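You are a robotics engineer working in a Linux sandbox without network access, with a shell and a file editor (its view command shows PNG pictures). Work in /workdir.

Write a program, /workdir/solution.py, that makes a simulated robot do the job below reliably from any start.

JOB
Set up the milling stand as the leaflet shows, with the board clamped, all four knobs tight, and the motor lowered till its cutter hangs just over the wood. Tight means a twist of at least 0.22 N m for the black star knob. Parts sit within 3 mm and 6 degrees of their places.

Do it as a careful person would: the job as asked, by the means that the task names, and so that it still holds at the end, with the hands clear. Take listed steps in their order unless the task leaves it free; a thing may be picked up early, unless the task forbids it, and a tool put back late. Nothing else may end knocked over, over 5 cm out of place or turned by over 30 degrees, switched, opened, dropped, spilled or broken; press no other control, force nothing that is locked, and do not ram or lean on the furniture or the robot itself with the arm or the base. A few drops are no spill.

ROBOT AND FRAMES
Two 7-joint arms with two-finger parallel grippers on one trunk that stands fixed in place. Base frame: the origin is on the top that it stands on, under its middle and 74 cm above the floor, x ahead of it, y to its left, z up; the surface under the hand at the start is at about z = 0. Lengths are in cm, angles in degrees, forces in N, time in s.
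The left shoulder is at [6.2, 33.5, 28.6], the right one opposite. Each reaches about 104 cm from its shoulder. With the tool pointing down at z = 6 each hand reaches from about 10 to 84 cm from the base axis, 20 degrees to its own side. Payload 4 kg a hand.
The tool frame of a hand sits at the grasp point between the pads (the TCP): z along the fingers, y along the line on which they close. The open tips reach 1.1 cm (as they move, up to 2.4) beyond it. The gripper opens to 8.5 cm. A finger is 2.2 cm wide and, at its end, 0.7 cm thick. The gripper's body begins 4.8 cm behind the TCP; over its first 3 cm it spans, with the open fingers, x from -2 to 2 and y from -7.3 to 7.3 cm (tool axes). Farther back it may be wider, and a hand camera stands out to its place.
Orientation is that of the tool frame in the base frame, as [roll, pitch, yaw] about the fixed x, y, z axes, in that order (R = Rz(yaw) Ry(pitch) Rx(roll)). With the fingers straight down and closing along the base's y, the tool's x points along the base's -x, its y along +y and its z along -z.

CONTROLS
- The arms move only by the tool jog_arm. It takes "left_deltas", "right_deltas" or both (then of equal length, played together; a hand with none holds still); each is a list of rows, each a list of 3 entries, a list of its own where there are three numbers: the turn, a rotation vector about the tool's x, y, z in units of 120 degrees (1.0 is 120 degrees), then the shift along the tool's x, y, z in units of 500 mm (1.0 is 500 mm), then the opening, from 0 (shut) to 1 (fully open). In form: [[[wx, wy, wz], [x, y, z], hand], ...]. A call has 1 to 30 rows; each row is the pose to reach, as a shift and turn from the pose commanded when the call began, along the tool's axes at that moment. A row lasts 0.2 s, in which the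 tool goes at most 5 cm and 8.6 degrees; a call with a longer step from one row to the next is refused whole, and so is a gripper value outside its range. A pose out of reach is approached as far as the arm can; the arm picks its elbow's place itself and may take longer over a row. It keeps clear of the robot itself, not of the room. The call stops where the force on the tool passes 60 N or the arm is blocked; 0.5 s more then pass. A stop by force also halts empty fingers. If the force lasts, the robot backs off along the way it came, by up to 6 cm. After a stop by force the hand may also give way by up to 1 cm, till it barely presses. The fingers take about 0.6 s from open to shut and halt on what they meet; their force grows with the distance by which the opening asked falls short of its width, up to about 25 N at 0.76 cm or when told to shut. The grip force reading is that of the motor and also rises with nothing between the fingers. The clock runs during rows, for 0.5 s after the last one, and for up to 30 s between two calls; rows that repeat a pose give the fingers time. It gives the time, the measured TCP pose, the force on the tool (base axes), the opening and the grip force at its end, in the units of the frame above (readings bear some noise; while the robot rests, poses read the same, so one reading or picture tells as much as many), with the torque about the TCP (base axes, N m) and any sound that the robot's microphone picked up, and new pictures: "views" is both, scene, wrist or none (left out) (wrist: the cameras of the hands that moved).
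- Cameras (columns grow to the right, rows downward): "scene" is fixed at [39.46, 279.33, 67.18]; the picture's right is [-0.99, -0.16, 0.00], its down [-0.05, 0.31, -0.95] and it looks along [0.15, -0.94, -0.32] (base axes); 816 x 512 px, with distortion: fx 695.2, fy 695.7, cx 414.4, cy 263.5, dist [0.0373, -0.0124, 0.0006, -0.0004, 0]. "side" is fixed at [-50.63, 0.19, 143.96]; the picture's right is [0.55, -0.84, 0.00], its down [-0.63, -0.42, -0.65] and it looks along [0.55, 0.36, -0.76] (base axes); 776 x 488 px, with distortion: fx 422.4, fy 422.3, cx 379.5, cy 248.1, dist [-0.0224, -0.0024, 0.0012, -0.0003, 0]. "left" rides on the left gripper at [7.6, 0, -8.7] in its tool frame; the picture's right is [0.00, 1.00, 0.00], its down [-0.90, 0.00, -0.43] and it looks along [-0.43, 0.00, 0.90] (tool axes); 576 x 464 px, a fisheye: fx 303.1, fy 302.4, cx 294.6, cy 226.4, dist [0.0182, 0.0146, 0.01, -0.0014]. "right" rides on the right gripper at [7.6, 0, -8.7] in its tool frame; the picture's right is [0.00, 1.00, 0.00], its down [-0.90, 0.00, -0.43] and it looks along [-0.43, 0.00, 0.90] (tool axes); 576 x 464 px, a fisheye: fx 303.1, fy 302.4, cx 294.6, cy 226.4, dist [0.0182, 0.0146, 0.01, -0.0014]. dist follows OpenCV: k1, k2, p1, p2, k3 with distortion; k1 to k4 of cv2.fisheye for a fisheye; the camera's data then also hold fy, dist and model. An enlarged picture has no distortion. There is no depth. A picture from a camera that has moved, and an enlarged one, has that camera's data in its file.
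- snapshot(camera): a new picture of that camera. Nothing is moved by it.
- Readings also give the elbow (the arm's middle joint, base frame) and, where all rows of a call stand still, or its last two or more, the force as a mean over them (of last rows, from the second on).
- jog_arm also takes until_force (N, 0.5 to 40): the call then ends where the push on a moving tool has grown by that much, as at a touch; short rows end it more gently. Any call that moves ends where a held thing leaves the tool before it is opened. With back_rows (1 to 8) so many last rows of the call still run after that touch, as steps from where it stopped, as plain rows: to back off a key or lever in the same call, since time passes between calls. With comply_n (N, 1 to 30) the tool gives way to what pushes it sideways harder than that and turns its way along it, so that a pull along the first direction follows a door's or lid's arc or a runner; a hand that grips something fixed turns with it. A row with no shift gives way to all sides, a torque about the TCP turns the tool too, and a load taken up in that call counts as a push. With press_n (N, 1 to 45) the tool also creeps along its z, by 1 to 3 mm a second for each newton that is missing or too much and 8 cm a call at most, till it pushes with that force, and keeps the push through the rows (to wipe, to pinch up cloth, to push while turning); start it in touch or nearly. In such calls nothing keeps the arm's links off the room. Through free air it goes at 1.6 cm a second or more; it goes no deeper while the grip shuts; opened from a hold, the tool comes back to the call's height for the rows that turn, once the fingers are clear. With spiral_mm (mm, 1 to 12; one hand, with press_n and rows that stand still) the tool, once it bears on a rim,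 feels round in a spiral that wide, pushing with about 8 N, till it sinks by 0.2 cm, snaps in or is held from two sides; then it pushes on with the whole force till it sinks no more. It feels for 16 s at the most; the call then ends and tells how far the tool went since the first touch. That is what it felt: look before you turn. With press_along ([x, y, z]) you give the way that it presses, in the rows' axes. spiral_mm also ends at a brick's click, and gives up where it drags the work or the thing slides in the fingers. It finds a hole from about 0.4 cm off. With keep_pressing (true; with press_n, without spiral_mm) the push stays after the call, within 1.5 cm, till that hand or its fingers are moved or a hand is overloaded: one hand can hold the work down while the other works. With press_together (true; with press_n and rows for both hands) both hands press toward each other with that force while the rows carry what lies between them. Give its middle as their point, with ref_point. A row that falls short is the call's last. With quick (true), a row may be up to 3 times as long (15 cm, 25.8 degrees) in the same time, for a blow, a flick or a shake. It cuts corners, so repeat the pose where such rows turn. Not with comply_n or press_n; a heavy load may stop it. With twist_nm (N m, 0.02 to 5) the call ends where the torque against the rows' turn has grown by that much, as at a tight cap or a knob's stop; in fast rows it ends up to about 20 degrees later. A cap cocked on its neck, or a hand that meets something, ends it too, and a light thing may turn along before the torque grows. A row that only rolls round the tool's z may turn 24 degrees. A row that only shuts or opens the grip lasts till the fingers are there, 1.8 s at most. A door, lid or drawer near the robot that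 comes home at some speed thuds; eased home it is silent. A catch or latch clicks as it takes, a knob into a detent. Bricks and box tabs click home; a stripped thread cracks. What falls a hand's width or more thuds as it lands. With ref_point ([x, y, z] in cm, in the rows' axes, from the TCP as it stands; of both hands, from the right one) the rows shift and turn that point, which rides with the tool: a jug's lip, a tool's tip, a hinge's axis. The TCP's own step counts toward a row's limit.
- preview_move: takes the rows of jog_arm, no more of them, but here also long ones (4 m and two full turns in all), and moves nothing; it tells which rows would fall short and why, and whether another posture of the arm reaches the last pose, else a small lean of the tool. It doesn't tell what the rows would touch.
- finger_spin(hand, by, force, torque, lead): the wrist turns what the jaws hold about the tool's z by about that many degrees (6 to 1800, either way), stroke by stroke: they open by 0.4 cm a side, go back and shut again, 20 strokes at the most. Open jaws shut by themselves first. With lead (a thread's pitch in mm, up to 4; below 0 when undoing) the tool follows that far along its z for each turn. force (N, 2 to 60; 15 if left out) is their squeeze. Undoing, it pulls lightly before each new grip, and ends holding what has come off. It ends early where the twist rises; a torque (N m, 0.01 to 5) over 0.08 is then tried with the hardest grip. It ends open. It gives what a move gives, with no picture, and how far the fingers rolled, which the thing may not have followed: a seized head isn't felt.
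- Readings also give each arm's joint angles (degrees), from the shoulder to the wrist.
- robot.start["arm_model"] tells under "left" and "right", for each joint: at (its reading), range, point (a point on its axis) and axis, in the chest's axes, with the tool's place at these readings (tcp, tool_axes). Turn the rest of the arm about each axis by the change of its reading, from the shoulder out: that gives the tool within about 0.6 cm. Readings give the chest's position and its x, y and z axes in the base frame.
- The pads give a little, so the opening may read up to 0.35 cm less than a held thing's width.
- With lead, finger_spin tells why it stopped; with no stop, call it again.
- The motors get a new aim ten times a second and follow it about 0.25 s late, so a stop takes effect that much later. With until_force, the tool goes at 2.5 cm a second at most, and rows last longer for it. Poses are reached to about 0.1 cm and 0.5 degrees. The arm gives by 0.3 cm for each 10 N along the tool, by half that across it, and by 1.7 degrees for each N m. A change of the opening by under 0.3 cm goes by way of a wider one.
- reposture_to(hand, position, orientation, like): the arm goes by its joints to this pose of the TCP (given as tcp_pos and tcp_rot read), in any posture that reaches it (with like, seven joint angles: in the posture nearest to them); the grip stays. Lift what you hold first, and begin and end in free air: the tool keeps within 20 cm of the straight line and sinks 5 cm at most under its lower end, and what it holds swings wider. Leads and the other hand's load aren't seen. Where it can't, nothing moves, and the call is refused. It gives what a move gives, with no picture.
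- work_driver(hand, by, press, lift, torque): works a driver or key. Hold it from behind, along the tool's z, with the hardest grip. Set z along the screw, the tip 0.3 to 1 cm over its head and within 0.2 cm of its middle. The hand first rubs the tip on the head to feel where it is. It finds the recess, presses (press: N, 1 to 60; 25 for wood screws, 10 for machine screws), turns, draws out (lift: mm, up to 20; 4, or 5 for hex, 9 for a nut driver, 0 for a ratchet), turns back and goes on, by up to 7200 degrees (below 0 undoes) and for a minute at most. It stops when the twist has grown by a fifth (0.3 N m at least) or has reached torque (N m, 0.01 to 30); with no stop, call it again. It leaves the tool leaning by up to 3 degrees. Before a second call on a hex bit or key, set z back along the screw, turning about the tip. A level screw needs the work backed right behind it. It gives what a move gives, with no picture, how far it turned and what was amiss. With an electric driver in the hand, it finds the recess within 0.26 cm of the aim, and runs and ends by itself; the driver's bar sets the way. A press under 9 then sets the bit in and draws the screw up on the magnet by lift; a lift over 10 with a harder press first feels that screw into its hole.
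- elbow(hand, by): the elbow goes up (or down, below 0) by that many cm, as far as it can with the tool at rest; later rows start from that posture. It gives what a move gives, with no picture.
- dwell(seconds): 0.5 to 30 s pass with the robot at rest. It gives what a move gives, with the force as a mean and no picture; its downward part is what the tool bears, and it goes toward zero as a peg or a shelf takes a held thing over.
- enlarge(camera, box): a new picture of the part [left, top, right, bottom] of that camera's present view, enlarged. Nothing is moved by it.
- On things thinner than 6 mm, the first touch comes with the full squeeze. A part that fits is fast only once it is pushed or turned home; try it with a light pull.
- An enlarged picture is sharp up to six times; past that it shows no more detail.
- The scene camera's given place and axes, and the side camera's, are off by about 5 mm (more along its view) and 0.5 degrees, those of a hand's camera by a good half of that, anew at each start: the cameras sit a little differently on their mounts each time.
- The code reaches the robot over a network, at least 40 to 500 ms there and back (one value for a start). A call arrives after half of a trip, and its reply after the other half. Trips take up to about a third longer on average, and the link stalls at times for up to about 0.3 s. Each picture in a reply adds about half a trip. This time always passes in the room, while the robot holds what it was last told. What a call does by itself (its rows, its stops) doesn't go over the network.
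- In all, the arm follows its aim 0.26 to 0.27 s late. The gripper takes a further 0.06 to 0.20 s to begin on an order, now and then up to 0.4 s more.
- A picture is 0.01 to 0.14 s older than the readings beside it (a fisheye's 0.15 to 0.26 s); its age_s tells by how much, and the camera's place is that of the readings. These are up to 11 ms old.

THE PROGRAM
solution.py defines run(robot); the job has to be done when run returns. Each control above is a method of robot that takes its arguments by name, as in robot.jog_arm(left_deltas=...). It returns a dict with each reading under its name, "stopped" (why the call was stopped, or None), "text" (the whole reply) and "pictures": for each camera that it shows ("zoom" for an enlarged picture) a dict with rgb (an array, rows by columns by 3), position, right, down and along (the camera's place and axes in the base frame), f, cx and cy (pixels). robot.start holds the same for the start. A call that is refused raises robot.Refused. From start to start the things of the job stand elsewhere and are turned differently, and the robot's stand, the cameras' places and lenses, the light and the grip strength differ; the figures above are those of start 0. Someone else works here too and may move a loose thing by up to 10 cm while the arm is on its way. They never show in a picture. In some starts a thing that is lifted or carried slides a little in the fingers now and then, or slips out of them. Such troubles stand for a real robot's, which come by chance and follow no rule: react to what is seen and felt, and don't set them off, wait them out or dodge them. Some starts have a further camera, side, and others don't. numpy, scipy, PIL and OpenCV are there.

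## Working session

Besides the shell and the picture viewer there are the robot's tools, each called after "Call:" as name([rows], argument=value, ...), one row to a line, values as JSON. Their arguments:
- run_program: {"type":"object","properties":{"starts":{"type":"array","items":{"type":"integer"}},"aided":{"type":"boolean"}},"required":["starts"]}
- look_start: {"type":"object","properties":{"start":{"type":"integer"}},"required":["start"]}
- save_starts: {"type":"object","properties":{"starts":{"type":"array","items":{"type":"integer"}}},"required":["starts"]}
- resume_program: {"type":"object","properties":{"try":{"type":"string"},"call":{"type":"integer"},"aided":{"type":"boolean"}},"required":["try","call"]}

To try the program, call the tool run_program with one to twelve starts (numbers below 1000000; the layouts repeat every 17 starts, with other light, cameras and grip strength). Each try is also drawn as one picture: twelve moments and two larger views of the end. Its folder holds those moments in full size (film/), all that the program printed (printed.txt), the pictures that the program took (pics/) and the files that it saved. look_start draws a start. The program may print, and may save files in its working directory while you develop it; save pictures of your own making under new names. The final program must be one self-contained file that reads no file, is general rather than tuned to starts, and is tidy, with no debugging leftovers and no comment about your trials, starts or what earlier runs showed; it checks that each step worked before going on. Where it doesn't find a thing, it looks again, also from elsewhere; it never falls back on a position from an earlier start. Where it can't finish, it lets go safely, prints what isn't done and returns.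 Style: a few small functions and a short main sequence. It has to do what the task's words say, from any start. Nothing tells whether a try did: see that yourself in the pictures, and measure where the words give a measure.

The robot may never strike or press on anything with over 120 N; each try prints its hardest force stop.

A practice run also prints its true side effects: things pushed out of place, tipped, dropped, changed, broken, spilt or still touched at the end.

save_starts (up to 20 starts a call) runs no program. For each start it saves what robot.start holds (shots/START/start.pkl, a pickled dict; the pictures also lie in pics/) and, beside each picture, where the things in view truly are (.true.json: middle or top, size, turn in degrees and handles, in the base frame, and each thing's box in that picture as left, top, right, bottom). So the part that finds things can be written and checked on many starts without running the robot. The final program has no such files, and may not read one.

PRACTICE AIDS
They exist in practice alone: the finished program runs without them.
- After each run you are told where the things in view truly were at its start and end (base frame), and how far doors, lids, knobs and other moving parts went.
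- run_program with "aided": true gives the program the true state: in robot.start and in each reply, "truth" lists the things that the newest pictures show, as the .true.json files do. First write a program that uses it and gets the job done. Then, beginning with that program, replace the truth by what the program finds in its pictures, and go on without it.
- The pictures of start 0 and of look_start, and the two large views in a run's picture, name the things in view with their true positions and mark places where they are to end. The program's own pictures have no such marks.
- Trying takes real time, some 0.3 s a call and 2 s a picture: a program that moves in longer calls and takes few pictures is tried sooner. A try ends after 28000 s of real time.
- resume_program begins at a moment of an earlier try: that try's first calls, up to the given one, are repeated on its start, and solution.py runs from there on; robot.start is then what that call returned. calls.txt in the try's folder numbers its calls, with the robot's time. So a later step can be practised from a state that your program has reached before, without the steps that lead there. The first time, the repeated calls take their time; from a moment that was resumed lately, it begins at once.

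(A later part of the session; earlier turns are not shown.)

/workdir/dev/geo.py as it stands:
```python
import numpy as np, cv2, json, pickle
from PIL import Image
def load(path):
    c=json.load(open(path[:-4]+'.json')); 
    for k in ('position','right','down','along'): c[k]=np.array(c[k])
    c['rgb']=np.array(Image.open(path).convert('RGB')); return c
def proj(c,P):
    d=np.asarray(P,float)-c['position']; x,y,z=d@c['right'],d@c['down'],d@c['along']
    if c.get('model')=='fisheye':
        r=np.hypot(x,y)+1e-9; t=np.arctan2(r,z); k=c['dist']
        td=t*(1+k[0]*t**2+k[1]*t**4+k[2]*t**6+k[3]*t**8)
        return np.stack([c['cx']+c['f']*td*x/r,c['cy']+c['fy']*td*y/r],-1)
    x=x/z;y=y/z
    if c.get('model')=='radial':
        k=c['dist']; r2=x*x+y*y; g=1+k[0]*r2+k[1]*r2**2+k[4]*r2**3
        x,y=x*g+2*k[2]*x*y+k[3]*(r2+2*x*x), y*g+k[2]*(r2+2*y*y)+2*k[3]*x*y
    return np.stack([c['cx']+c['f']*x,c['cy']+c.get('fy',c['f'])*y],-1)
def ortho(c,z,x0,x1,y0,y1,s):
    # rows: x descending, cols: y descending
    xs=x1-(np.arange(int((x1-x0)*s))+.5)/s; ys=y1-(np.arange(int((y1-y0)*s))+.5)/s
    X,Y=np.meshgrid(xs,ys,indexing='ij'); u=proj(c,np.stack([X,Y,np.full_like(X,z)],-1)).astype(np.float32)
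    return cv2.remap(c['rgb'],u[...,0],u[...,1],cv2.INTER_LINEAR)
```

```bash
cd /workdir; cat dev/ba.py; cat dev/meas.py; cat dev/m1.py; cat solution.py
```

```text
import sys; sys.path.insert(0,'/workdir/dev')
from geo import *
from scipy.spatial.transform import Rotation as Rot
from scipy.optimize import least_squares
def corr(c,e,off=0):
    R=np.stack([c['right'],c['down'],c['along']],1); R=Rot.from_matrix(R).as_matrix()
    R2=R@Rot.from_rotvec(e[3:6],degrees=True).as_matrix()
    d=dict(c); d['position']=c['position']+R@e[:3]; d['right'],d['down'],d['along']=R2.T
    d['cx']=c['cx']+off; d['cy']=c['cy']+off
    return d
def circle(cx,cy,z,r,n=32):
    a=np.arange(n)*2*np.pi/n
    return np.stack([cx+r*np.cos(a),cy+r*np.sin(a),z+0*a],1),np.stack([-np.sin(a),np.cos(a),0*a],1)
def seg(a,b,n):
    a=np.array(a,float);b=np.array(b,float);t=(np.arange(n)+.5)/n
    return a+t[:,None]*(b-a),np.tile((b-a)/np.linalg.norm(b-a),(n,1))
def search(c,P,T,L):
    if 'img' not in c: c['img']=cv2.GaussianBlur(c['rgb'].astype(np.float32),(0,0),0.7)
    u=proj(c,P); t=proj(c,P+T*.01)-u; t/=np.linalg.norm(t,axis=1,keepdims=True); n=np.stack([t[:,1],-t[:,0]],1)
    s=np.arange(-L-1,L+1.01,.25)
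    q=(u[:,None]+s[None,:,None]*n[:,None]).astype(np.float32)
    v=cv2.remap(c['img'],q[...,0],q[...,1],cv2.INTER_CUBIC)
    g=np.linalg.norm(v[:,6:]-v[:,:-6],axis=2); ss=s[3:-3]
    k=np.argmax(g[:,1:-1],1)+1; i=np.arange(len(k))
    a,b,d=g[i,k-1],g[i,k],g[i,k+1]
    off=ss[k]+.25*np.clip(.5*(a-d)/(a-2*b+d-1e-9),-1,1)
    H,W=c['rgb'].shape[:2]
    ok=(b>12)&(b>=a)&(b>=d)&(u[:,0]>L+3)&(u[:,0]<W-L-3)&(u[:,1]>L+3)&(u[:,1]<H-L-3)&((P-c['position'])@c['along']>1)
    return u+off[:,None]*n,n,ok
def fit(model,cams,x0,free,Ls=(10,6,3,2,1.5,1.5),verbose=True):
    x=dict(x0)
    for L in Ls:
        obs=[]
        for k,c in enumerate(cams):
            cc,P,T=model(x,k,c)
            if 'img' not in c: c['img']=cv2.GaussianBlur(c['rgb'].astype(np.float32),(0,0),0.7)
            cc['img']=c['img']; obs.append(search(cc,P,T,L))
        def res(v,split=False):
            y=dict(x); y.update(zip(free,v)); r=[]
            for k,c in enumerate(cams):
                cc,P,T=model(y,k,c); u,n,ok=obs[k]
                r.append(((proj(cc,P)-u)*n).sum(1)[ok])
            return r if split else np.concatenate(r)
        s=least_squares(res,[x[f] for f in free],loss='cauchy',f_scale=max(L/5,.25),max_nfev=15)
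        x.update(zip(free,s.x))
    if verbose:
        print('median abs res px',np.round([np.median(np.abs(r)) if len(r) else 0 for r in res(s.x,True)],2))
        print({f:round(float(x[f]),3) for f in free})
    return x
def draw(c,P,col=(255,0,255),im=None):
    im=c['rgb'].copy() if im is None else im
    for u in proj(c,P):
        if abs(u).max()<5000: cv2.circle(im,tuple(int(round(a*16)) for a in u),8,col,-1,cv2.LINE_AA,4)
    return im
def plate(x,k,c):
    e=np.array([x['e%d'%i] for i in range(6)])
    cc=corr(c,e,x['off'])
    v=x.get('vid',lambda k:k//3)(k)
    cc['position']=cc['position']+np.array([x.get(f'd{v}{a}',0) for a in 'xyz'])
    a,b,z=x['a'],x['b'],x['z']
    L=[seg((-a,-b,z),(a,-b,z),60),seg((a,-b,z),(a,b,z),100),seg((a,b,z),(-a,b,z),60),seg((-a,b,z),(-a,-b,z),100)]
    for sx in(-1,1):
        for sy in(-1,1): L.append(circle(sx*x['hx'],sy*x['hy'],z,x['r']))
        L.append(circle(0,sx*x['py'],z,x['r']))
    P=np.vstack([l[0] for l in L]);T=np.vstack([l[1] for l in L])
    R=Rot.from_euler('xyz',[x['rx'],x['ry'],x['yaw']],degrees=True).as_matrix()
    return cc,P@R.T+[x['x'],x['y'],0],T@R.T
if __name__=='__main__':
    cams=[pickle.load(open(f'runs/005_start0/cal{k}_{i}.pkl','rb')) for k in range(6) for i in range(3)]
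    x=dict(a=11,b=19,z=2,hx=3.7,hy=5,py=15.8,r=.72,x=30.3,y=20.1,yaw=0,rx=0,ry=0,off=0,**{'e%d'%i:0 for i in range(6)})
    E=['e%d'%i for i in range(6)]
    x=fit(plate,cams,x,['x','y','yaw']+E,Ls=(12,8,5,3))
    x=fit(plate,cams,x,['x','y','yaw','a','b','z','hx','hy','py','r','off']+E,Ls=(3,2,1.5,1.5))
    pickle.dump(x,open('dev/plate0.pkl','wb'))
    D=[f'd{v}{a}' for v in range(6) for a in 'xyz']
    y=dict(x,**{d:0 for d in D}); fit(plate,cams,y,D,Ls=(1.5,1.5))
from ba import *
def ring(r,z,c=(0,0),n=48):
    a=np.arange(n)*2*np.pi/n; return np.stack([c[0]+r*np.cos(a),c[1]+r*np.sin(a),z+0*a],1)
def lathe(prof,c=(0,0)): return np.vstack([ring(r,z,c) for r,z in prof])
def make(shape,cams,x0,e,free,step=.1,Ls=(10,6,3,2,1.5),out=None):
    cs=[corr(c,e,-.5) for c in cams]
    x=dict(x0)
    for L in Ls:
        obs=[]
        solids,rims=shape(x)
        for c in cs:
            hulls=[cv2.convexHull(proj(c,s).astype(np.float32),returnPoints=False)[:,0] for s in solids]
            polys=[proj(c,s[h]).astype(np.float32) for s,h in zip(solids,hulls)]
            idx=[]
            for k,(s,h) in enumerate(zip(solids+rims,hulls+[np.arange(len(r)) for r in rims])):
                for i,j in zip(h,np.roll(h,-1)):
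                    n=max(1,int(np.linalg.norm(s[i]-s[j])/step))
                    for t in (np.arange(n)+.5)/n:
                        u=proj(c,s[i]*(1-t)+s[j]*t)
                        if k<len(solids) and any(cv2.pointPolygonTest(p,(float(u[0]),float(u[1])),True)>-1 for m,p in enumerate(polys) if m!=k): continue
                        idx.append((k,i,j,t))
            base=np.cumsum([0]+[len(s) for s in solids+rims]); idx=np.array(idx)
            I=(base[idx[:,0].astype(int)]+idx[:,1]).astype(int);J=(base[idx[:,0].astype(int)]+idx[:,2]).astype(int);t=idx[:,3:]
            V=np.vstack(solids+rims); P=V[I]*(1-t)+V[J]*t; T=V[J]-V[I]; T/=np.linalg.norm(T,axis=1,keepdims=True)
            obs.append((I,J,t)+search(c,P,T,L))
        def res(v):
            y=dict(x); y.update(zip(free,v)); s,r=shape(y); V=np.vstack(s+r)
            return np.concatenate([((proj(c,V[I]*(1-t)+V[J]*t)-u)*n).sum(1)[ok] for c,(I,J,t,u,n,ok) in zip(cs,obs)]+[(v-np.array([x0[f] for f in free]))*.5])
        s=least_squares(res,[x[f] for f in free],loss='cauchy',f_scale=max(L/4,.4),max_nfev=15); x.update(zip(free,s.x))
    print(np.round(np.median(np.abs(s.fun)),2),{f:round(float(x[f]),3) for f in free})
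    ims=[]
    so,r=shape(x); V=np.vstack(so+r)
    for c,(I,J,t,u,n,ok) in zip(cs,obs):
        if ok.sum()>10: ims.append(draw(c,V[I]*(1-t)+V[J]*t)[::-1,::-1])
    return x,ims
def save(ims,cols=4,out='/workdir/pics/a.jpg'):
    ims=list(ims)+[ims[0]*0]*(-len(ims)%cols)
    Image.fromarray(np.vstack([np.hstack(ims[i:i+cols]) for i in range(0,len(ims),cols)])).save(out,quality=90)
def rz(P,x):
    return P@Rot.from_euler('z',x.get('yaw',0),degrees=True).as_matrix().T+[x['x'],x['y'],0]
def prism(pts,z0,z1): return np.array([[a,b,z] for z in (z0,z1) for a,b in pts],float)
L=lambda n,r='004':pickle.load(open(f'/workdir/runs/{r}_start0/{n}.pkl','rb'))
from meas import *
p=pickle.load(open('plate0.pkl','rb')); e=np.array([p['e%d'%i] for i in range(6)])
cams=[L(f'cal{k}_{i}','005') for k in (0,3,4,5) for i in range(3)]+[L(f'plate{j}{i}') for j in range(2) for i in range(3)]
O=np.array([p['x'],p['y']])
def stud(x): return [lathe([(x['r'],2),(x['r'],x['h']-.07),(x['r']-.07,x['h'])],O+s*np.array([x['a'],x['b']])) for s in (1,-1)],[]
x,i1=make(stud,cams,dict(r=.4,h=8,a=0,b=12.2),e,['r','h','a','b'],step=.05)
def col(x): return [lathe(pr,O+s*np.array([x['a'],x['b']])) for s in (1,-1) for pr in ([(x['R'],2),(x['R'],x['s']-x['c']),(x['R']-x['c'],x['s'])],[(x['r'],x['s']),(x['r'],x['h']-.07),(x['r']-.07,x['h'])])],[]
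x,i2=make(col,cams,dict(R=.8,s=11.2,c=.2,r=.4,h=12.5,a=9.1,b=-7.5),e,['R','s','r','h','a','b'],step=.05)
cams=[L(n) for n in ('rack','post','peg','rack2')]
def peg(x): return [lathe([(x['r'],x['z0']),(x['r'],x['h']-x['c']),(x['r']-x['d'],x['h'])],(x['x'],x['y']))],[ring(x['r']-x['d'],x['h'],(x['x'],x['y']))]
x,i3=make(peg,cams,dict(r=.9,z0=2.2,h=5.1,c=.4,d=.25,x=45.2,y=46.3),e,['r','z0','h','c','d','x','y'])
def post(x): return [lathe([(x['r'],x['z0']),(x['r'],x['s']-.05),(x['r']-.05,x['s'])],(x['x'],x['y'])),lathe([(x['p'],x['s']),(x['p'],x['h']-x['c']),(x['p']-x['d'],x['h'])],(x['x'],x['y']))],[]
x,i4=make(post,cams,dict(r=1,z0=2.2,s=6,p=.4,h=7.2,c=.2,d=.2,x=46,y=55.4),e,['r','z0','s','p','h','c','d','x','y'])
def strap(x):
    w=x['w'];o=[(-x['n'],-x['t']),(-x['m'],-w),(x['l']-.3,-w),(x['l']-.09,-w+.09),(x['l'],-w+.3)]; o=o+[(a,-b) for a,b in o[::-1]]
    return [rz(prism(o,0,1.2),x)],[rz(ring(x[r],1.2,(c,0)),x) for c,r in((0,'r1'),(x['d'],'r2'))]+[rz(prism(o,0,1.2)[10:],x)]
x,i5=make(strap,[L('strap'),L('strap2')],dict(w=1.3,n=3.2,t=.8,m=1.7,l=4.8,r1=.52,r2=.52,d=3.6,x=47.4,y=62.1,yaw=-8),e,['w','n','t','m','l','r1','r2','d','x','y','yaw'])
save(i1[-3:]+i2[-4:-1]+i3[1:3]+i4[:2]+i5)
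import numpy as np, cv2, pickle, time
from scipy.spatial.transform import Rotation as Rot
from PIL import Image
LOG=open('log.txt','w')
def log(*a): print(*a,file=LOG,flush=True)
def pose(xyz=(0,0,0),rot=(0,0,0)):
    T=np.eye(4); T[:3,3]=xyz; T[:3,:3]=Rot.from_rotvec(rot,degrees=True).as_matrix(); return T
inv=np.linalg.inv
def down(p,yaw=180,tilt=0):
    "tool x points along heading yaw (camera on that side); tilt>0 leans the wrist toward the camera's side"
    return pose(p,(0,0,yaw))@pose(rot=(180,0,0))@pose(rot=(0,-tilt,0))
def up(T,h): return pose((0,0,h))@T
CAM=np.eye(4); CAM[:3,3]=(7.6,0,-8.7); CAM[:3,:3]=np.array([[0,1,0],[-.9026,0,-.4305],[-.4305,0,.9026]]).T
class Hand:
    def __init__(s,robot,n):
        s.r=robot; s.n=n; s.sg=1 if n=='left' else -1; s.S=np.array([6,33*s.sg,28.6]); s.w=8.5
        s.read(robot.start); s.aim=s.at.copy()
    def read(s,o,tag=''):
        n=s.n; s.o=o; s.at=np.eye(4); s.at[:3,3]=o[n+'_tcp_pos']; s.at[:3,:3]=Rot.from_euler('xyz',o[n+'_tcp_rot'],degrees=True).as_matrix()
        extra=[l for l in o['text'].split('\n') if not l.startswith(('left','right','chest','time'))]
        log(f"{o['time']:.1f} {n[0]} {tag}",o[n+'_tcp_pos'],o[n+'_tcp_rot'],'F',o[n+'_force'],'M',o[n+'_moment'],'w',o[n+'_opening'],o[n+'_grasp_force'],'q',[int(a) for a in o[n+'_joint angles']],*extra)
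        return o
    def ik(s,T):
        L1,L2=42.08,31.43
        d=T[:3,3]-31*T[:3,2]-s.S; az=np.arctan2(d[1],d[0])
        c=(d@d-L1**2-L2**2)/(2*L1*L2); q4=np.arccos(np.clip(c,-1,1))
        q2=np.arctan2(np.hypot(*d[:2]),d[2])-np.arctan2(L2*np.sin(q4),L1+L2*np.cos(q4))
        F=Rot.from_euler('ZY',[az,q2+q4]).as_matrix()
        a5,q6,a7=Rot.from_matrix(F.T@T[:3,:3]@np.diag([-1,-1,1])).as_euler('ZYZ')
        return np.degrees([-s.sg*az,q2,0,q4,s.sg*a5,q6,s.sg*a7])
    def travel(s,T):
        q=s.ik(T); log('   travel to',T[:3,3].round(2),q.round())
        o=s.r.reposture_to(hand=s.n,position=list(T[:3,3]),orientation=list(Rot.from_matrix(T[:3,:3]).as_euler('xyz',degrees=True)),like=list(q))
        s.aim=T.copy(); return s.read(o,'travel')
    def go(s,T=None,w=None,step=4,hold=0,**kw):
        T=s.aim if T is None else T; s.w=s.w if w is None else w
        D=inv(s.aim)@T; d=D[:3,3]; r=Rot.from_matrix(D[:3,:3]).as_rotvec(degrees=True)
        n=int(min(30-hold,max(1,np.ceil(np.linalg.norm(d)/step),np.ceil(np.linalg.norm(r)/8))))
        rows=[[list(r*(i+1)/n/120),list(d*(i+1)/n/50),s.w/8.5] for i in range(n)]; rows+=[rows[-1]]*hold
        o=s.r.jog_arm(**{s.n+'_deltas':rows},views='none',**kw); s.read(o,f'go{T[:3,3].round(2)}{kw or ""}')
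        s.aim=s.at.copy() if o['stopped'] or 'press_n' in kw else T.copy(); return o
    def zoom(s,P,size,name):
        C=s.at@CAM; x,y,z=(inv(C)@[*P,1])[:3]; r=np.hypot(x,y); t=np.arctan2(r,z); c=dict(f=303.1,cx=294.6,cy=226.4,dist=[.0182])
        u=np.array([c['cx'],c['cy']])+c['f']*t*(1+c['dist'][0]*t*t)*np.array([x,y])/r
        h=int(min(230,max(20,c['f']*size/2/np.hypot(r,z)))); u=np.clip(u,h,[576-h,464-h]).astype(int)
        z=s.r.enlarge(camera=s.n,box=[int(u[0]-h),int(u[1]-h),int(u[0]+h),int(u[1]+h)])['pictures']['zoom']
        z['tool']=s.at.copy(); Image.fromarray(z['rgb']).save(name+'.png'); pickle.dump(z,open(name+'.pkl','wb')); return z
    def snap(s,name):
        z=s.r.snapshot(camera=s.n)['pictures'][s.n]
        z['tool']=s.at.copy(); Image.fromarray(z['rgb']).save(name+'.png'); pickle.dump(z,open(name+'.pkl','wb')); return z
    def spin(s,**kw):
        o=s.r.finger_spin(hand=s.n,**kw); s.read(o,f'spin{kw}'); s.aim=s.at.copy(); return o
O=np.array([30.545,20.045,0])
def settle(h,T,tol=.06):
    for i in range(4):
        e=h.at[:3,3]-T[:3,3]
        if np.linalg.norm(e)<tol: break
        h.aim=h.aim.copy(); h.aim[:3,3]=T[:3,3]+e*.7; h.go(T)
def pick(h,P,gz,yaw,w,lift=14,name=None):
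    G=down(P[:3,3]+[0,0,gz] if np.isscalar(gz) else (P@[*gz,1])[:3],yaw)
    h.travel(up(G,lift)); h.go(up(G,4),w=w); h.go(G,until_force=6); settle(h,G,.1); h.go(w=0); h.go(hold=1)
    g=inv(h.at)@P; h.go(up(G,lift),step=2.5)
    if name: h.zoom(h.at[:3,3]-[0,0,2],min(30,w*2.5),name)
    return g
def place(h,T,g,lead,w,lift=14,force=8):
    H=T@inv(g); h.travel(up(H,lift)); h.go(up(H,lead+.4),step=2.5); settle(h,up(H,lead+.4))
    h.go(up(H,-.4),until_force=force); log('   short by',(h.at[:3,3]-H[:3,3]).round(2))
    if h.at[2,3]-H[2,3]>.2:
        h.go(press_n=15,spiral_mm=4,hold=3); log('   short by',(h.at[:3,3]-H[:3,3]).round(2))
        h.go(up(H,-.4),until_force=force); log('   short by',(h.at[:3,3]-H[:3,3]).round(2))
    if w: h.go(w=w); h.go(up(H,lift))
    return H
def run(robot):
    L=Hand(robot,'left'); R=Hand(robot,'right'); R.w=0
    OR=np.array([30.47,20.0,0])
    g=inv(down([0,0,3.2],61.2))
    R.go(up(R.at,10))
    H=pose(OR+[-0.04,12.2,8.1])@inv(g)
    R.travel(up(H,8)); R.go(up(H,.4)); settle(R,up(H,.4)); R.go(up(H,-1.2),until_force=5); R.go(hold=2)
    R.zoom(R.at[:3,3]-[0,0,2],9,'knobon')
    for i in range(4):
        o=R.spin(by=1800,lead=1.25,torque=.35,force=20)
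        if 'twist' in o['text'] : break
    R.zoom(R.at[:3,3]-[0,0,2],9,'knobtight')
    R.w=5; R.go(); R.go(up(R.at,12))
    for p,s in (((33.813,-21.822),1),((28.9,-30.8),-1)):
        g=pick(R,pose([*p,0]),7.5,30,4.2,lift=16,name='hsleeve'); place(R,pose(OR+[9.19*s+.025*s,-7.71*s+.03*s,2]),g,10.7,4.2,lift=16)
    g=pick(R,pose([40.626,-20.488,0],(0,0,-88.83)),2.4,91.17,7.5,lift=18,name='hbridge'); place(R,pose(OR+[0,0,9.8],(0,0,-40+.15)),g,2.9,7.5,lift=9)
    R.zoom(OR+[0,0,11],28,'bridgedone')
    g=pick(R,pose([49.79,-6.517,6.8]),9,90,7,lift=16,name='hmotor')
    L.travel(down([30,40,20],90,55)); R.travel(down([36,0,30],90)); L.zoom([36,0,22],20,'motorside')
    L.travel(down([30,60,30],30))
    place(R,pose(OR+[0,0,11.4]),g,5.2,7,lift=10)
    R.zoom(OR+[0,0,11],28,'motordone')
```

```bash
cd /workdir; awk '$1>560 && $1<640' runs/009_start0/log.txt | cut -c1-420; ls runs/009_start0 runs/008_start0; ls start0/pics shots/0/pics
```

```text
563.2 r travel [21.21, 27.71, 25.52] [-179.9, -0.1, 29.9] F [-0.4, 0.5, -1.2] M [0.02, 0.0, 0.0] w 2.8 24.1 q [75, 47, -1, 43, 0, 89, -46]
564.2 r go[21.28 27.69 20.64] [21.31, 27.64, 20.68] [-179.8, -0.1, 29.9] F [-0.4, -0.4, -0.1] M [0.01, 0.02, -0.01] w 2.8 24.3 q [75, 48, -1, 50, 1, 80, -46]
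565.0 r go[21.28 27.69 20.64] [21.28, 27.71, 20.6] [-179.9, 0.0, 29.9] F [-1.0, 0.1, -0.4] M [-0.02, 0.0, 0.01] w 2.8 24.7 q [75, 48, -1, 50, 0, 81, -46]
570.2 r go[21.28 27.69  9.14]{'until_force': 8} [21.33, 27.77, 9.52] [-180.0, -0.2, 29.9] F [1.1, -1.4, 6.6] M [-0.05, -0.07, -0.01] w 2.8 24.1 q [75, 53, -1, 60, 1, 65, -46]
572.0 r go[21.28 27.69  9.14] [21.32, 27.76, 9.51] [-180.0, -0.1, 29.9] F [0.5, 0.3, 0.8] M [-0.01, -0.01, -0.01] w 4.19 0.1 q [75, 53, -1, 60, 1, 65, -46]
573.6 r go[21.28 27.69 25.54] [21.43, 27.78, 25.71] [-179.9, -0.2, 29.9] F [0.2, -0.1, 0.0] M [0.01, 0.02, -0.01] w 4.19 0.1 q [75, 47, -1, 42, 1, 89, -46]
580.3 r travel [40.59, -20.5, 20.44] [179.8, -0.2, 91.0] F [-0.7, -0.1, 0.3] M [0.01, 0.02, 0.0] w 4.19 0.0 q [16, 15, -3, 109, 1, 55, 70]
581.6 r go[ 40.63 -20.49   6.4 ] [40.57, -20.59, 6.19] [179.9, -0.1, 91.0] F [0.8, -0.2, -0.6] M [-0.03, 0.0, -0.01] w 7.52 0.1 q [18, 30, -1, 120, 1, 28, 70]
583.9 r go[ 40.63 -20.49   2.4 ]{'until_force': 6} [40.45, -20.68, 2.23] [179.9, -0.2, 91.0] F [-0.7, -0.3, 0.5] M [0.03, 0.01, 0.0] w 7.52 0.0 q [18, 36, -1, 122, 1, 21, 69]
584.6 r go[ 40.63 -20.49   2.4 ] [40.61, -20.46, 2.37] [179.9, -0.1, 91.0] F [-0.9, 0.4, 0.5] M [0.01, 0.0, 0.03] w 7.52 0.1 q [18, 36, -1, 121, 1, 21, 69]
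586.1 r go[ 40.63 -20.49   2.4 ] [40.64, -20.45, 2.36] [179.9, -0.1, 91.0] F [0.1, -0.1, -0.2] M [0.36, 0.01, -0.03] w 5.79 24.7 q [18, 36, -1, 121, 1, 21, 69]
587.1 r go[ 40.63 -20.49   2.4 ] [40.63, -20.45, 2.36] [179.9, -0.2, 91.0] F [-0.3, -0.4, -0.5] M [0.27, 0.05, 0.0] w 5.79 24.9 q [18, 36, -1, 121, 1, 21, 69]
589.5 r go[ 40.63 -20.49  20.4 ] [40.76, -20.55, 19.48] [179.7, -0.3, 91.0] F [-0.3, 0.5, 0.2] M [0.0, -0.02, 0.04] w 0.04 14.2 q [18, 15, -1, 110, 0, 53, 71] stopped in row 8 (right hand): the held thing left the tool; the commanded pose is now the measured one
592.8 r travel [30.4, 20.04, 21.15] [179.8, -0.1, 140.0] F [0.6, 0.1, 0.8] M [-0.01, 0.04, 0.01] w 0.04 14.2 q [64, 41, -2, 63, 1, 75, 74]
593.9 r go[30.44 20.03 15.46] [30.39, 19.92, 15.64] [179.8, -0.2, 140.0] F [0.5, 0.2, -0.8] M [0.0, 0.0, -0.04] w 0.04 13.5 q [63, 44, -2, 68, 1, 66, 73]
594.8 r go[30.44 20.03 15.46] [30.48, 20.03, 15.55] [179.8, -0.2, 140.0] F [-0.1, -0.6, 0.6] M [-0.01, -0.01, 0.04] w 0.04 13.8 q [63, 44, -2, 68, 1, 66, 73]
595.5 r go[30.44 20.03 15.46] [30.39, 20.01, 15.41] [179.7, -0.2, 140.0] F [-0.6, -0.2, -1.2] M [0.01, -0.01, 0.04] w 0.04 13.7 q [63, 44, -2, 69, 1, 66, 73]
596.3 r go[30.44 20.03 15.46] [30.52, 20.05, 15.41] [179.7, -0.2, 140.0] F [0.1, 0.1, 0.2] M [-0.01, -0.04, 0.01] w 0.04 14.0 q [63, 44, -2, 68, 1, 66, 73]
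597.1 r go[30.44 20.03 15.46] [30.42, 20.01, 15.41] [179.7, -0.2, 140.0] F [0.3, -0.3, 0.4] M [-0.01, -0.03, 0.01] w 0.04 14.3 q [63, 44, -2, 69, 1, 66, 73]
599.2 r go[30.44 20.03 11.76]{'until_force': 8} [30.23, 19.88, 11.96] [179.8, -0.2, 140.0] F [-0.8, 0.4, 0.1] M [0.02, -0.01, -0.02] w 0.04 13.3 q [64, 46, -1, 72, 1, 61, 74]
600.6 r go[30.44 20.03 11.76] [30.24, 19.88, 11.99] [179.8, -0.2, 140.0] F [0.2, -0.2, -0.8] M [0.0, 0.0, -0.02] w 7.51 0.0 q [64, 46, -1, 72, 1, 61, 74]
601.8 r go[30.44 20.03 21.16] [30.47, 19.88, 21.24] [179.7, -0.3, 140.0] F [0.1, 0.8, 0.6] M [-0.02, 0.02, -0.05] w 7.51 0.0 q [63, 41, -2, 63, 1, 74, 74]
604.5 r travel [49.8, -6.59, 31.83] [-179.9, -0.2, 90.1] F [-0.3, 0.2, 0.1] M [0.0, -0.01, 0.0] w 7.51 0.1 q [31, 28, 1, 67, 0, 84, 59]
605.7 r go[49.79 -6.52 19.8 ] [49.72, -6.45, 20.05] [-179.9, -0.2, 90.2] F [1.2, -0.1, 0.3] M [0.02, -0.01, -0.06] w 7.03 0.1 q [31, 32, 0, 82, 0, 65, 59]
607.9 r go[49.79 -6.52 15.8 ]{'until_force': 6} [49.65, -6.58, 15.93] [-179.9, -0.2, 90.2] F [0.2, 0.3, -0.6] M [0.06, 0.02, -0.02] w 7.03 0.1 q [30, 34, 0, 86, 0, 59, 59]
608.7 r go[49.79 -6.52 15.8 ] [49.8, -6.56, 15.87] [-180.0, -0.2, 90.2] F [0.2, -0.2, -0.3] M [0.01, -0.03, 0.01] w 7.03 0.1 q [30, 35, 0, 85, 0, 58, 59]
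610.4 r go[49.79 -6.52 15.8 ] [49.85, -6.55, 15.86] [-180.0, -0.2, 90.2] F [0.4, 0.2, -0.2] M [0.02, 0.02, -0.04] w 5.19 24.6 q [30, 35, 0, 85, 0, 58, 59]
611.4 r go[49.79 -6.52 15.8 ] [49.85, -6.55, 15.86] [-180.0, -0.2, 90.2] F [0.3, -0.3, 0.3] M [-0.01, -0.01, -0.05] w 5.19 24.9 q [30, 35, 0, 85, 0, 58, 59]
613.4 r go[49.79 -6.52 31.8 ] [49.9, -6.51, 31.78] [-180.0, -0.2, 90.1] F [0.1, 0.2, -7.2] M [-0.02, 0.02, 0.01] w 5.19 24.4 q [30, 28, 0, 67, 0, 84, 59]
616.2 l travel [29.98, 39.98, 19.93] [-179.9, 55.1, 90.2] F [0.4, 0.3, -0.1] M [0.04, 0.0, 0.0] w 3.74 0.1 q [-52, 33, 1, 113, -29, 83, -18]
617.8 r travel [35.95, 0.02, 30.03] [-180.0, -0.2, 90.2] F [-0.6, 0.0, -6.2] M [-0.02, -0.02, -0.01] w 5.19 25.4 q [46, 19, 0, 84, 0, 76, 42]
620.9 l travel [30.02, 60.08, 29.97] [179.8, 0.0, 30.1] F [-0.1, 0.7, -1.5] M [-0.13, 0.03, -0.03] w 3.74 0.0 q [-48, 8, 0, 98, 0, 72, 18]
623.2 r travel [30.46, 19.98, 30.43] [-180.0, -0.1, 90.2] F [1.1, 0.8, -7.0] M [0.0, 0.0, 0.01] w 5.19 24.2 q [64, 39, -1, 49, 0, 90, 24]
624.1 r go[30.53 19.97 26.06] [30.68, 19.94, 26.05] [-180.0, -0.2, 90.1] F [0.3, 0.0, -7.2] M [-0.02, 0.01, 0.01] w 5.19 24.5 q [64, 40, -1, 56, 0, 83, 24]
624.9 r go[30.53 19.97 26.06] [30.56, 19.97, 26.13] [-180.0, -0.2, 90.2] F [0.5, 0.8, -5.9] M [0.0, 0.03, 0.01] w 5.19 24.6 q [64, 40, -1, 56, 0, 83, 24]
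625.7 r go[30.53 19.97 26.06] [30.45, 19.95, 26.11] [-180.0, -0.2, 90.2] F [-0.5, -0.3, -7.0] M [-0.01, 0.0, 0.0] w 5.19 24.7 q [64, 40, -1, 56, 0, 83, 24]
626.5 r go[30.53 19.97 26.06] [30.51, 20.01, 25.94] [180.0, -0.2, 90.1] F [0.0, 0.0, -7.0] M [0.0, -0.01, 0.0] w 5.19 24.6 q [64, 40, -1, 56, 0, 82, 24]
627.3 r go[30.53 19.97 26.06] [30.54, 19.9, 26.08] [180.0, -0.2, 90.1] F [0.6, -0.6, -6.3] M [0.0, -0.03, 0.0] w 5.19 24.5 q [64, 40, -1, 56, 0, 82, 24]
630.3 r go[30.53 19.97 20.06]{'until_force': 8} [30.57, 20.06, 20.15] [-180.0, -0.2, 90.2] F [-0.1, -0.5, -6.0] M [0.01, 0.0, 0.01] w 5.19 25.1 q [64, 42, -2, 64, 1, 73, 24]
631.7 r go[30.53 19.97 20.06] [30.55, 20.07, 20.3] [180.0, -0.2, 90.1] F [0.5, -0.1, 1.0] M [-0.02, -0.05, 0.02] w 7.08 0.4 q [64, 42, -1, 63, 1, 73, 24]
632.9 r go[30.53 19.97 30.46] [30.37, 19.77, 30.46] [180.0, -0.3, 90.2] F [-0.2, 0.4, -0.4] M [0.01, 0.02, 0.02] w 7.08 0.1 q [64, 39, -2, 50, 1, 90, 24]
runs/008_start0:
calls.txt
film
film.png
hdark.pkl
hdark.png
hknob.pkl
hknob.png
hpale.pkl
hpale.png
hpost.pkl
hpost.png
hstrap.pkl
hstrap.png
knobon.pkl
knobon.png
log.txt
pics
printed.txt
solution.py
strapdone.pkl
strapdone.png

runs/009_start0:
bridgedone.pkl
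bridgedone.png
calls.txt
film
film.png
hbridge.pkl
hbridge.png
hmotor.pkl
hmotor.png
hsleeve.pkl
hsleeve.png
knobon.pkl
knobon.png
knobtight.pkl
knobtight.png
log.txt
motordone.pkl
motordone.png
motorside.pkl
motorside.png
pics
printed.txt
solution.py
shots/0/pics:
000_left.json
000_left.png
000_left.true.json
000_right.json
000_right.png
000_right.true.json
000_scene.json
000_scene.png
000_scene.true.json
000_side.json
000_side.png
000_side.true.json

start0/pics:
000_left.json
000_left.png
000_right.json
000_right.png
000_scene.json
000_scene.png
000_side.json
000_side.png
```

View /workdir/start0/pics/000_scene.png

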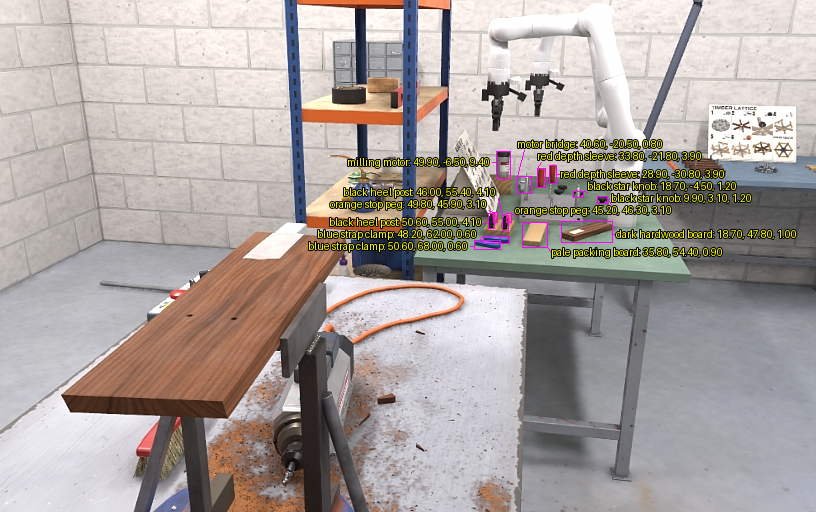

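View /workdir/start0/pics/000_side.png

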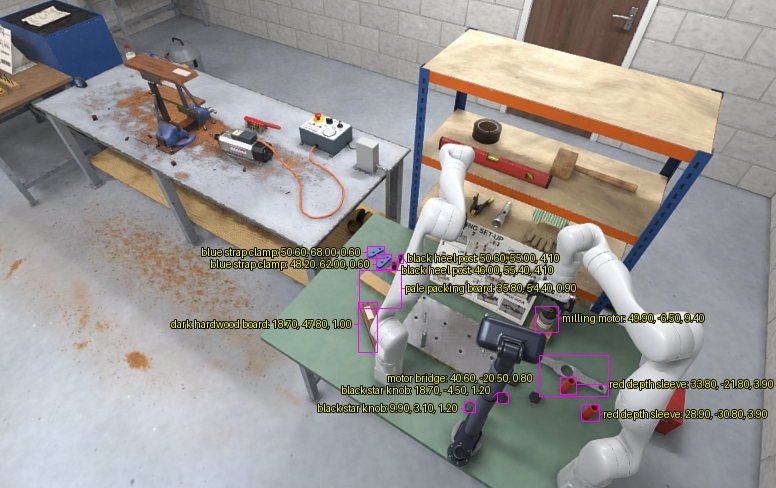

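```bash
cd /workdir; cat dev/sheet.py; ls runs/004_start0/*.png runs/006_start0/*.png runs/002_start0/*.png runs/003_start0/*.png | xargs -n1 basename | tr '\n' ' '; python3 dev/sheet.py pics/a.jpg 4 1 400 $(for s in 0 1 2 3 4 5; do echo shots/$s/pics/000_left.png shots/$s/pics/000_right.png; done)
```

```text
import sys
from PIL import Image, ImageDraw
def sheet(fs,out,cols=3,rot=True,size=None):
    ims=[Image.open(f).convert('RGB') for f in fs]
    if size: ims=[i.resize((size,int(size*i.size[1]/i.size[0])),Image.LANCZOS) for i in ims]
    W=max(i.size[0] for i in ims);H=max(i.size[1] for i in ims)
    rows=(len(ims)+cols-1)//cols
    o=Image.new('RGB',(W*cols,H*rows))
    for k,i in enumerate(ims):
        i=i.rotate(180) if rot else i
        ImageDraw.Draw(i).text((4,4),fs[k].split('/')[-1],fill=(255,255,0))
        o.paste(i,((k%cols)*W,(k//cols)*H))
    o.save(out,quality=92)
if __name__=='__main__':
    a=sys.argv[1:]
    sheet(a[4:],a[0],int(a[1]),a[2]=='1',int(a[3]) or None)
film.png film.png leaf00.png leaf01.png leaf02.png leaf03.png leaf10.png leaf11.png leaf12.png leaf13.png bridge_c.png bridge_l.png bridge_r.png dark.png film.png knob.png knob2.png leaf00.png leaf01.png leaf02.png leaf03.png leaf10.png leaf11.png leaf12.png leaf13.png leaf20.png leaf21.png leaf22.png leaf23.png motor.png pale.png peg.png plate00.png plate01.png plate02.png plate10.png plate11.png plate12.png post.png rack.png rack2.png sleeve.png strap.png strap2.png back.png back2.png br0.png br1.png done.png film.png gr0.png gr1.png held.png kn0.png kn1.png mo0.png over.png pre.png rc0.png rc1.png rc2.png rc3.png sl0.png sl1.png 
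```

View /workdir/pics/a.jpg

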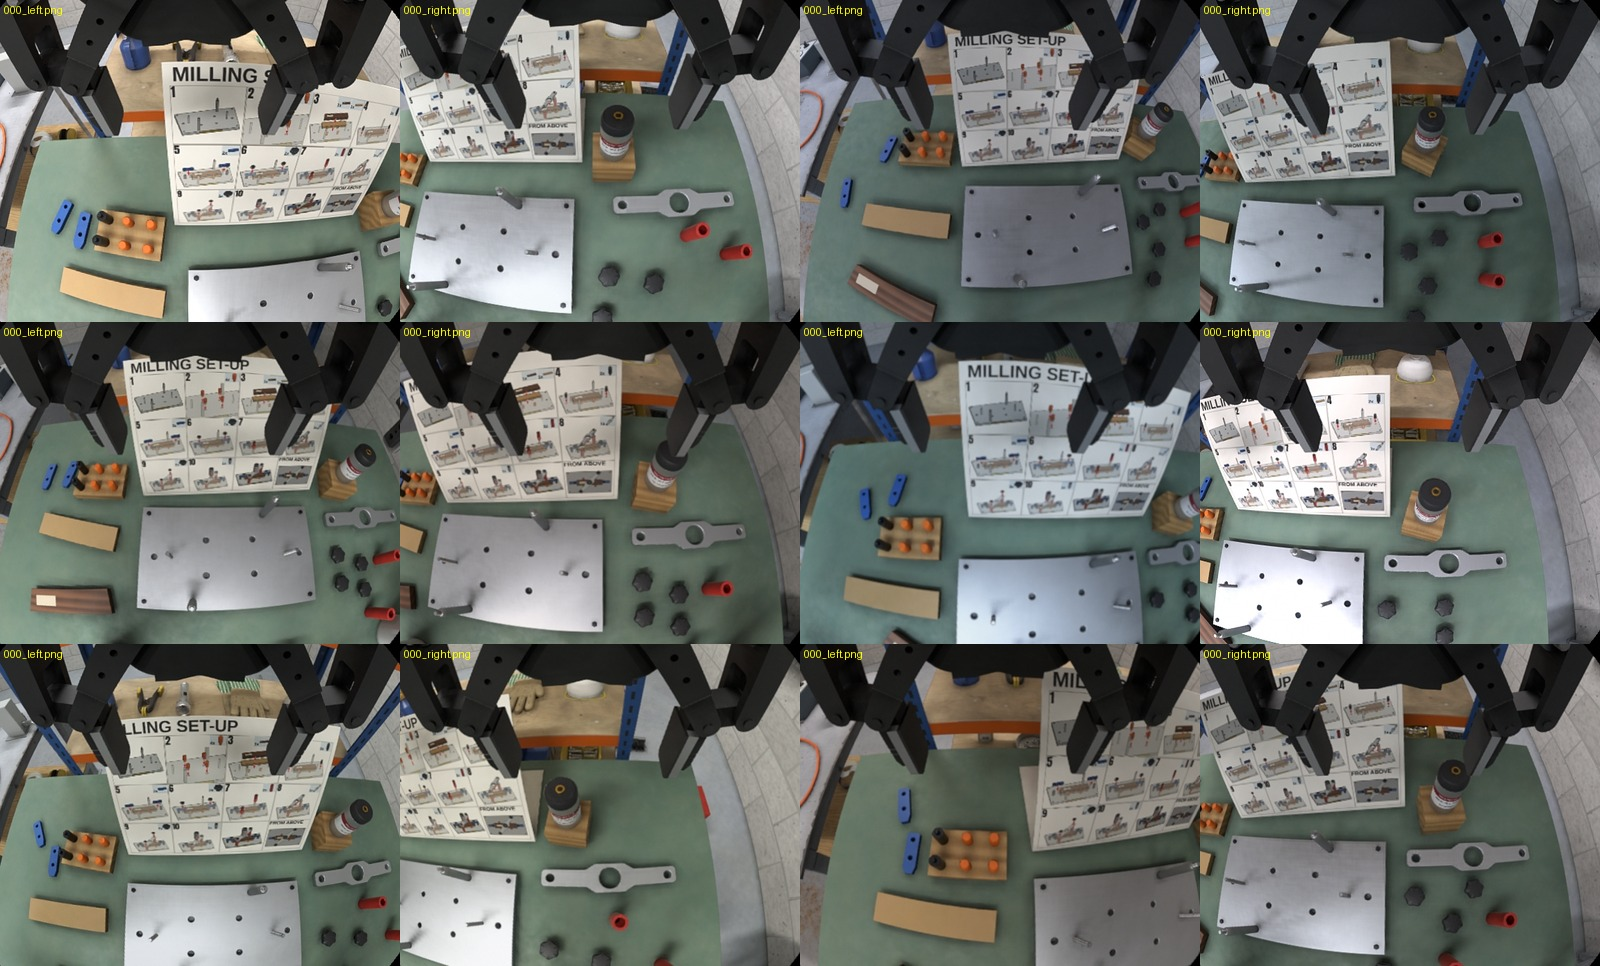

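```bash
cd /workdir; python3 dev/sheet.py pics/a.jpg 5 1 320 runs/004_start0/{rack,peg,post,strap,dark,pale,knob,sleeve,motor,bridge_c}.png runs/006_start0/held.png runs/008_start0/{hpale,hdark,hpost,hstrap,hknob,strapdone}.png runs/009_start0/{hsleeve,hmotor,knobtight}.png
```

```text
(no output)
```

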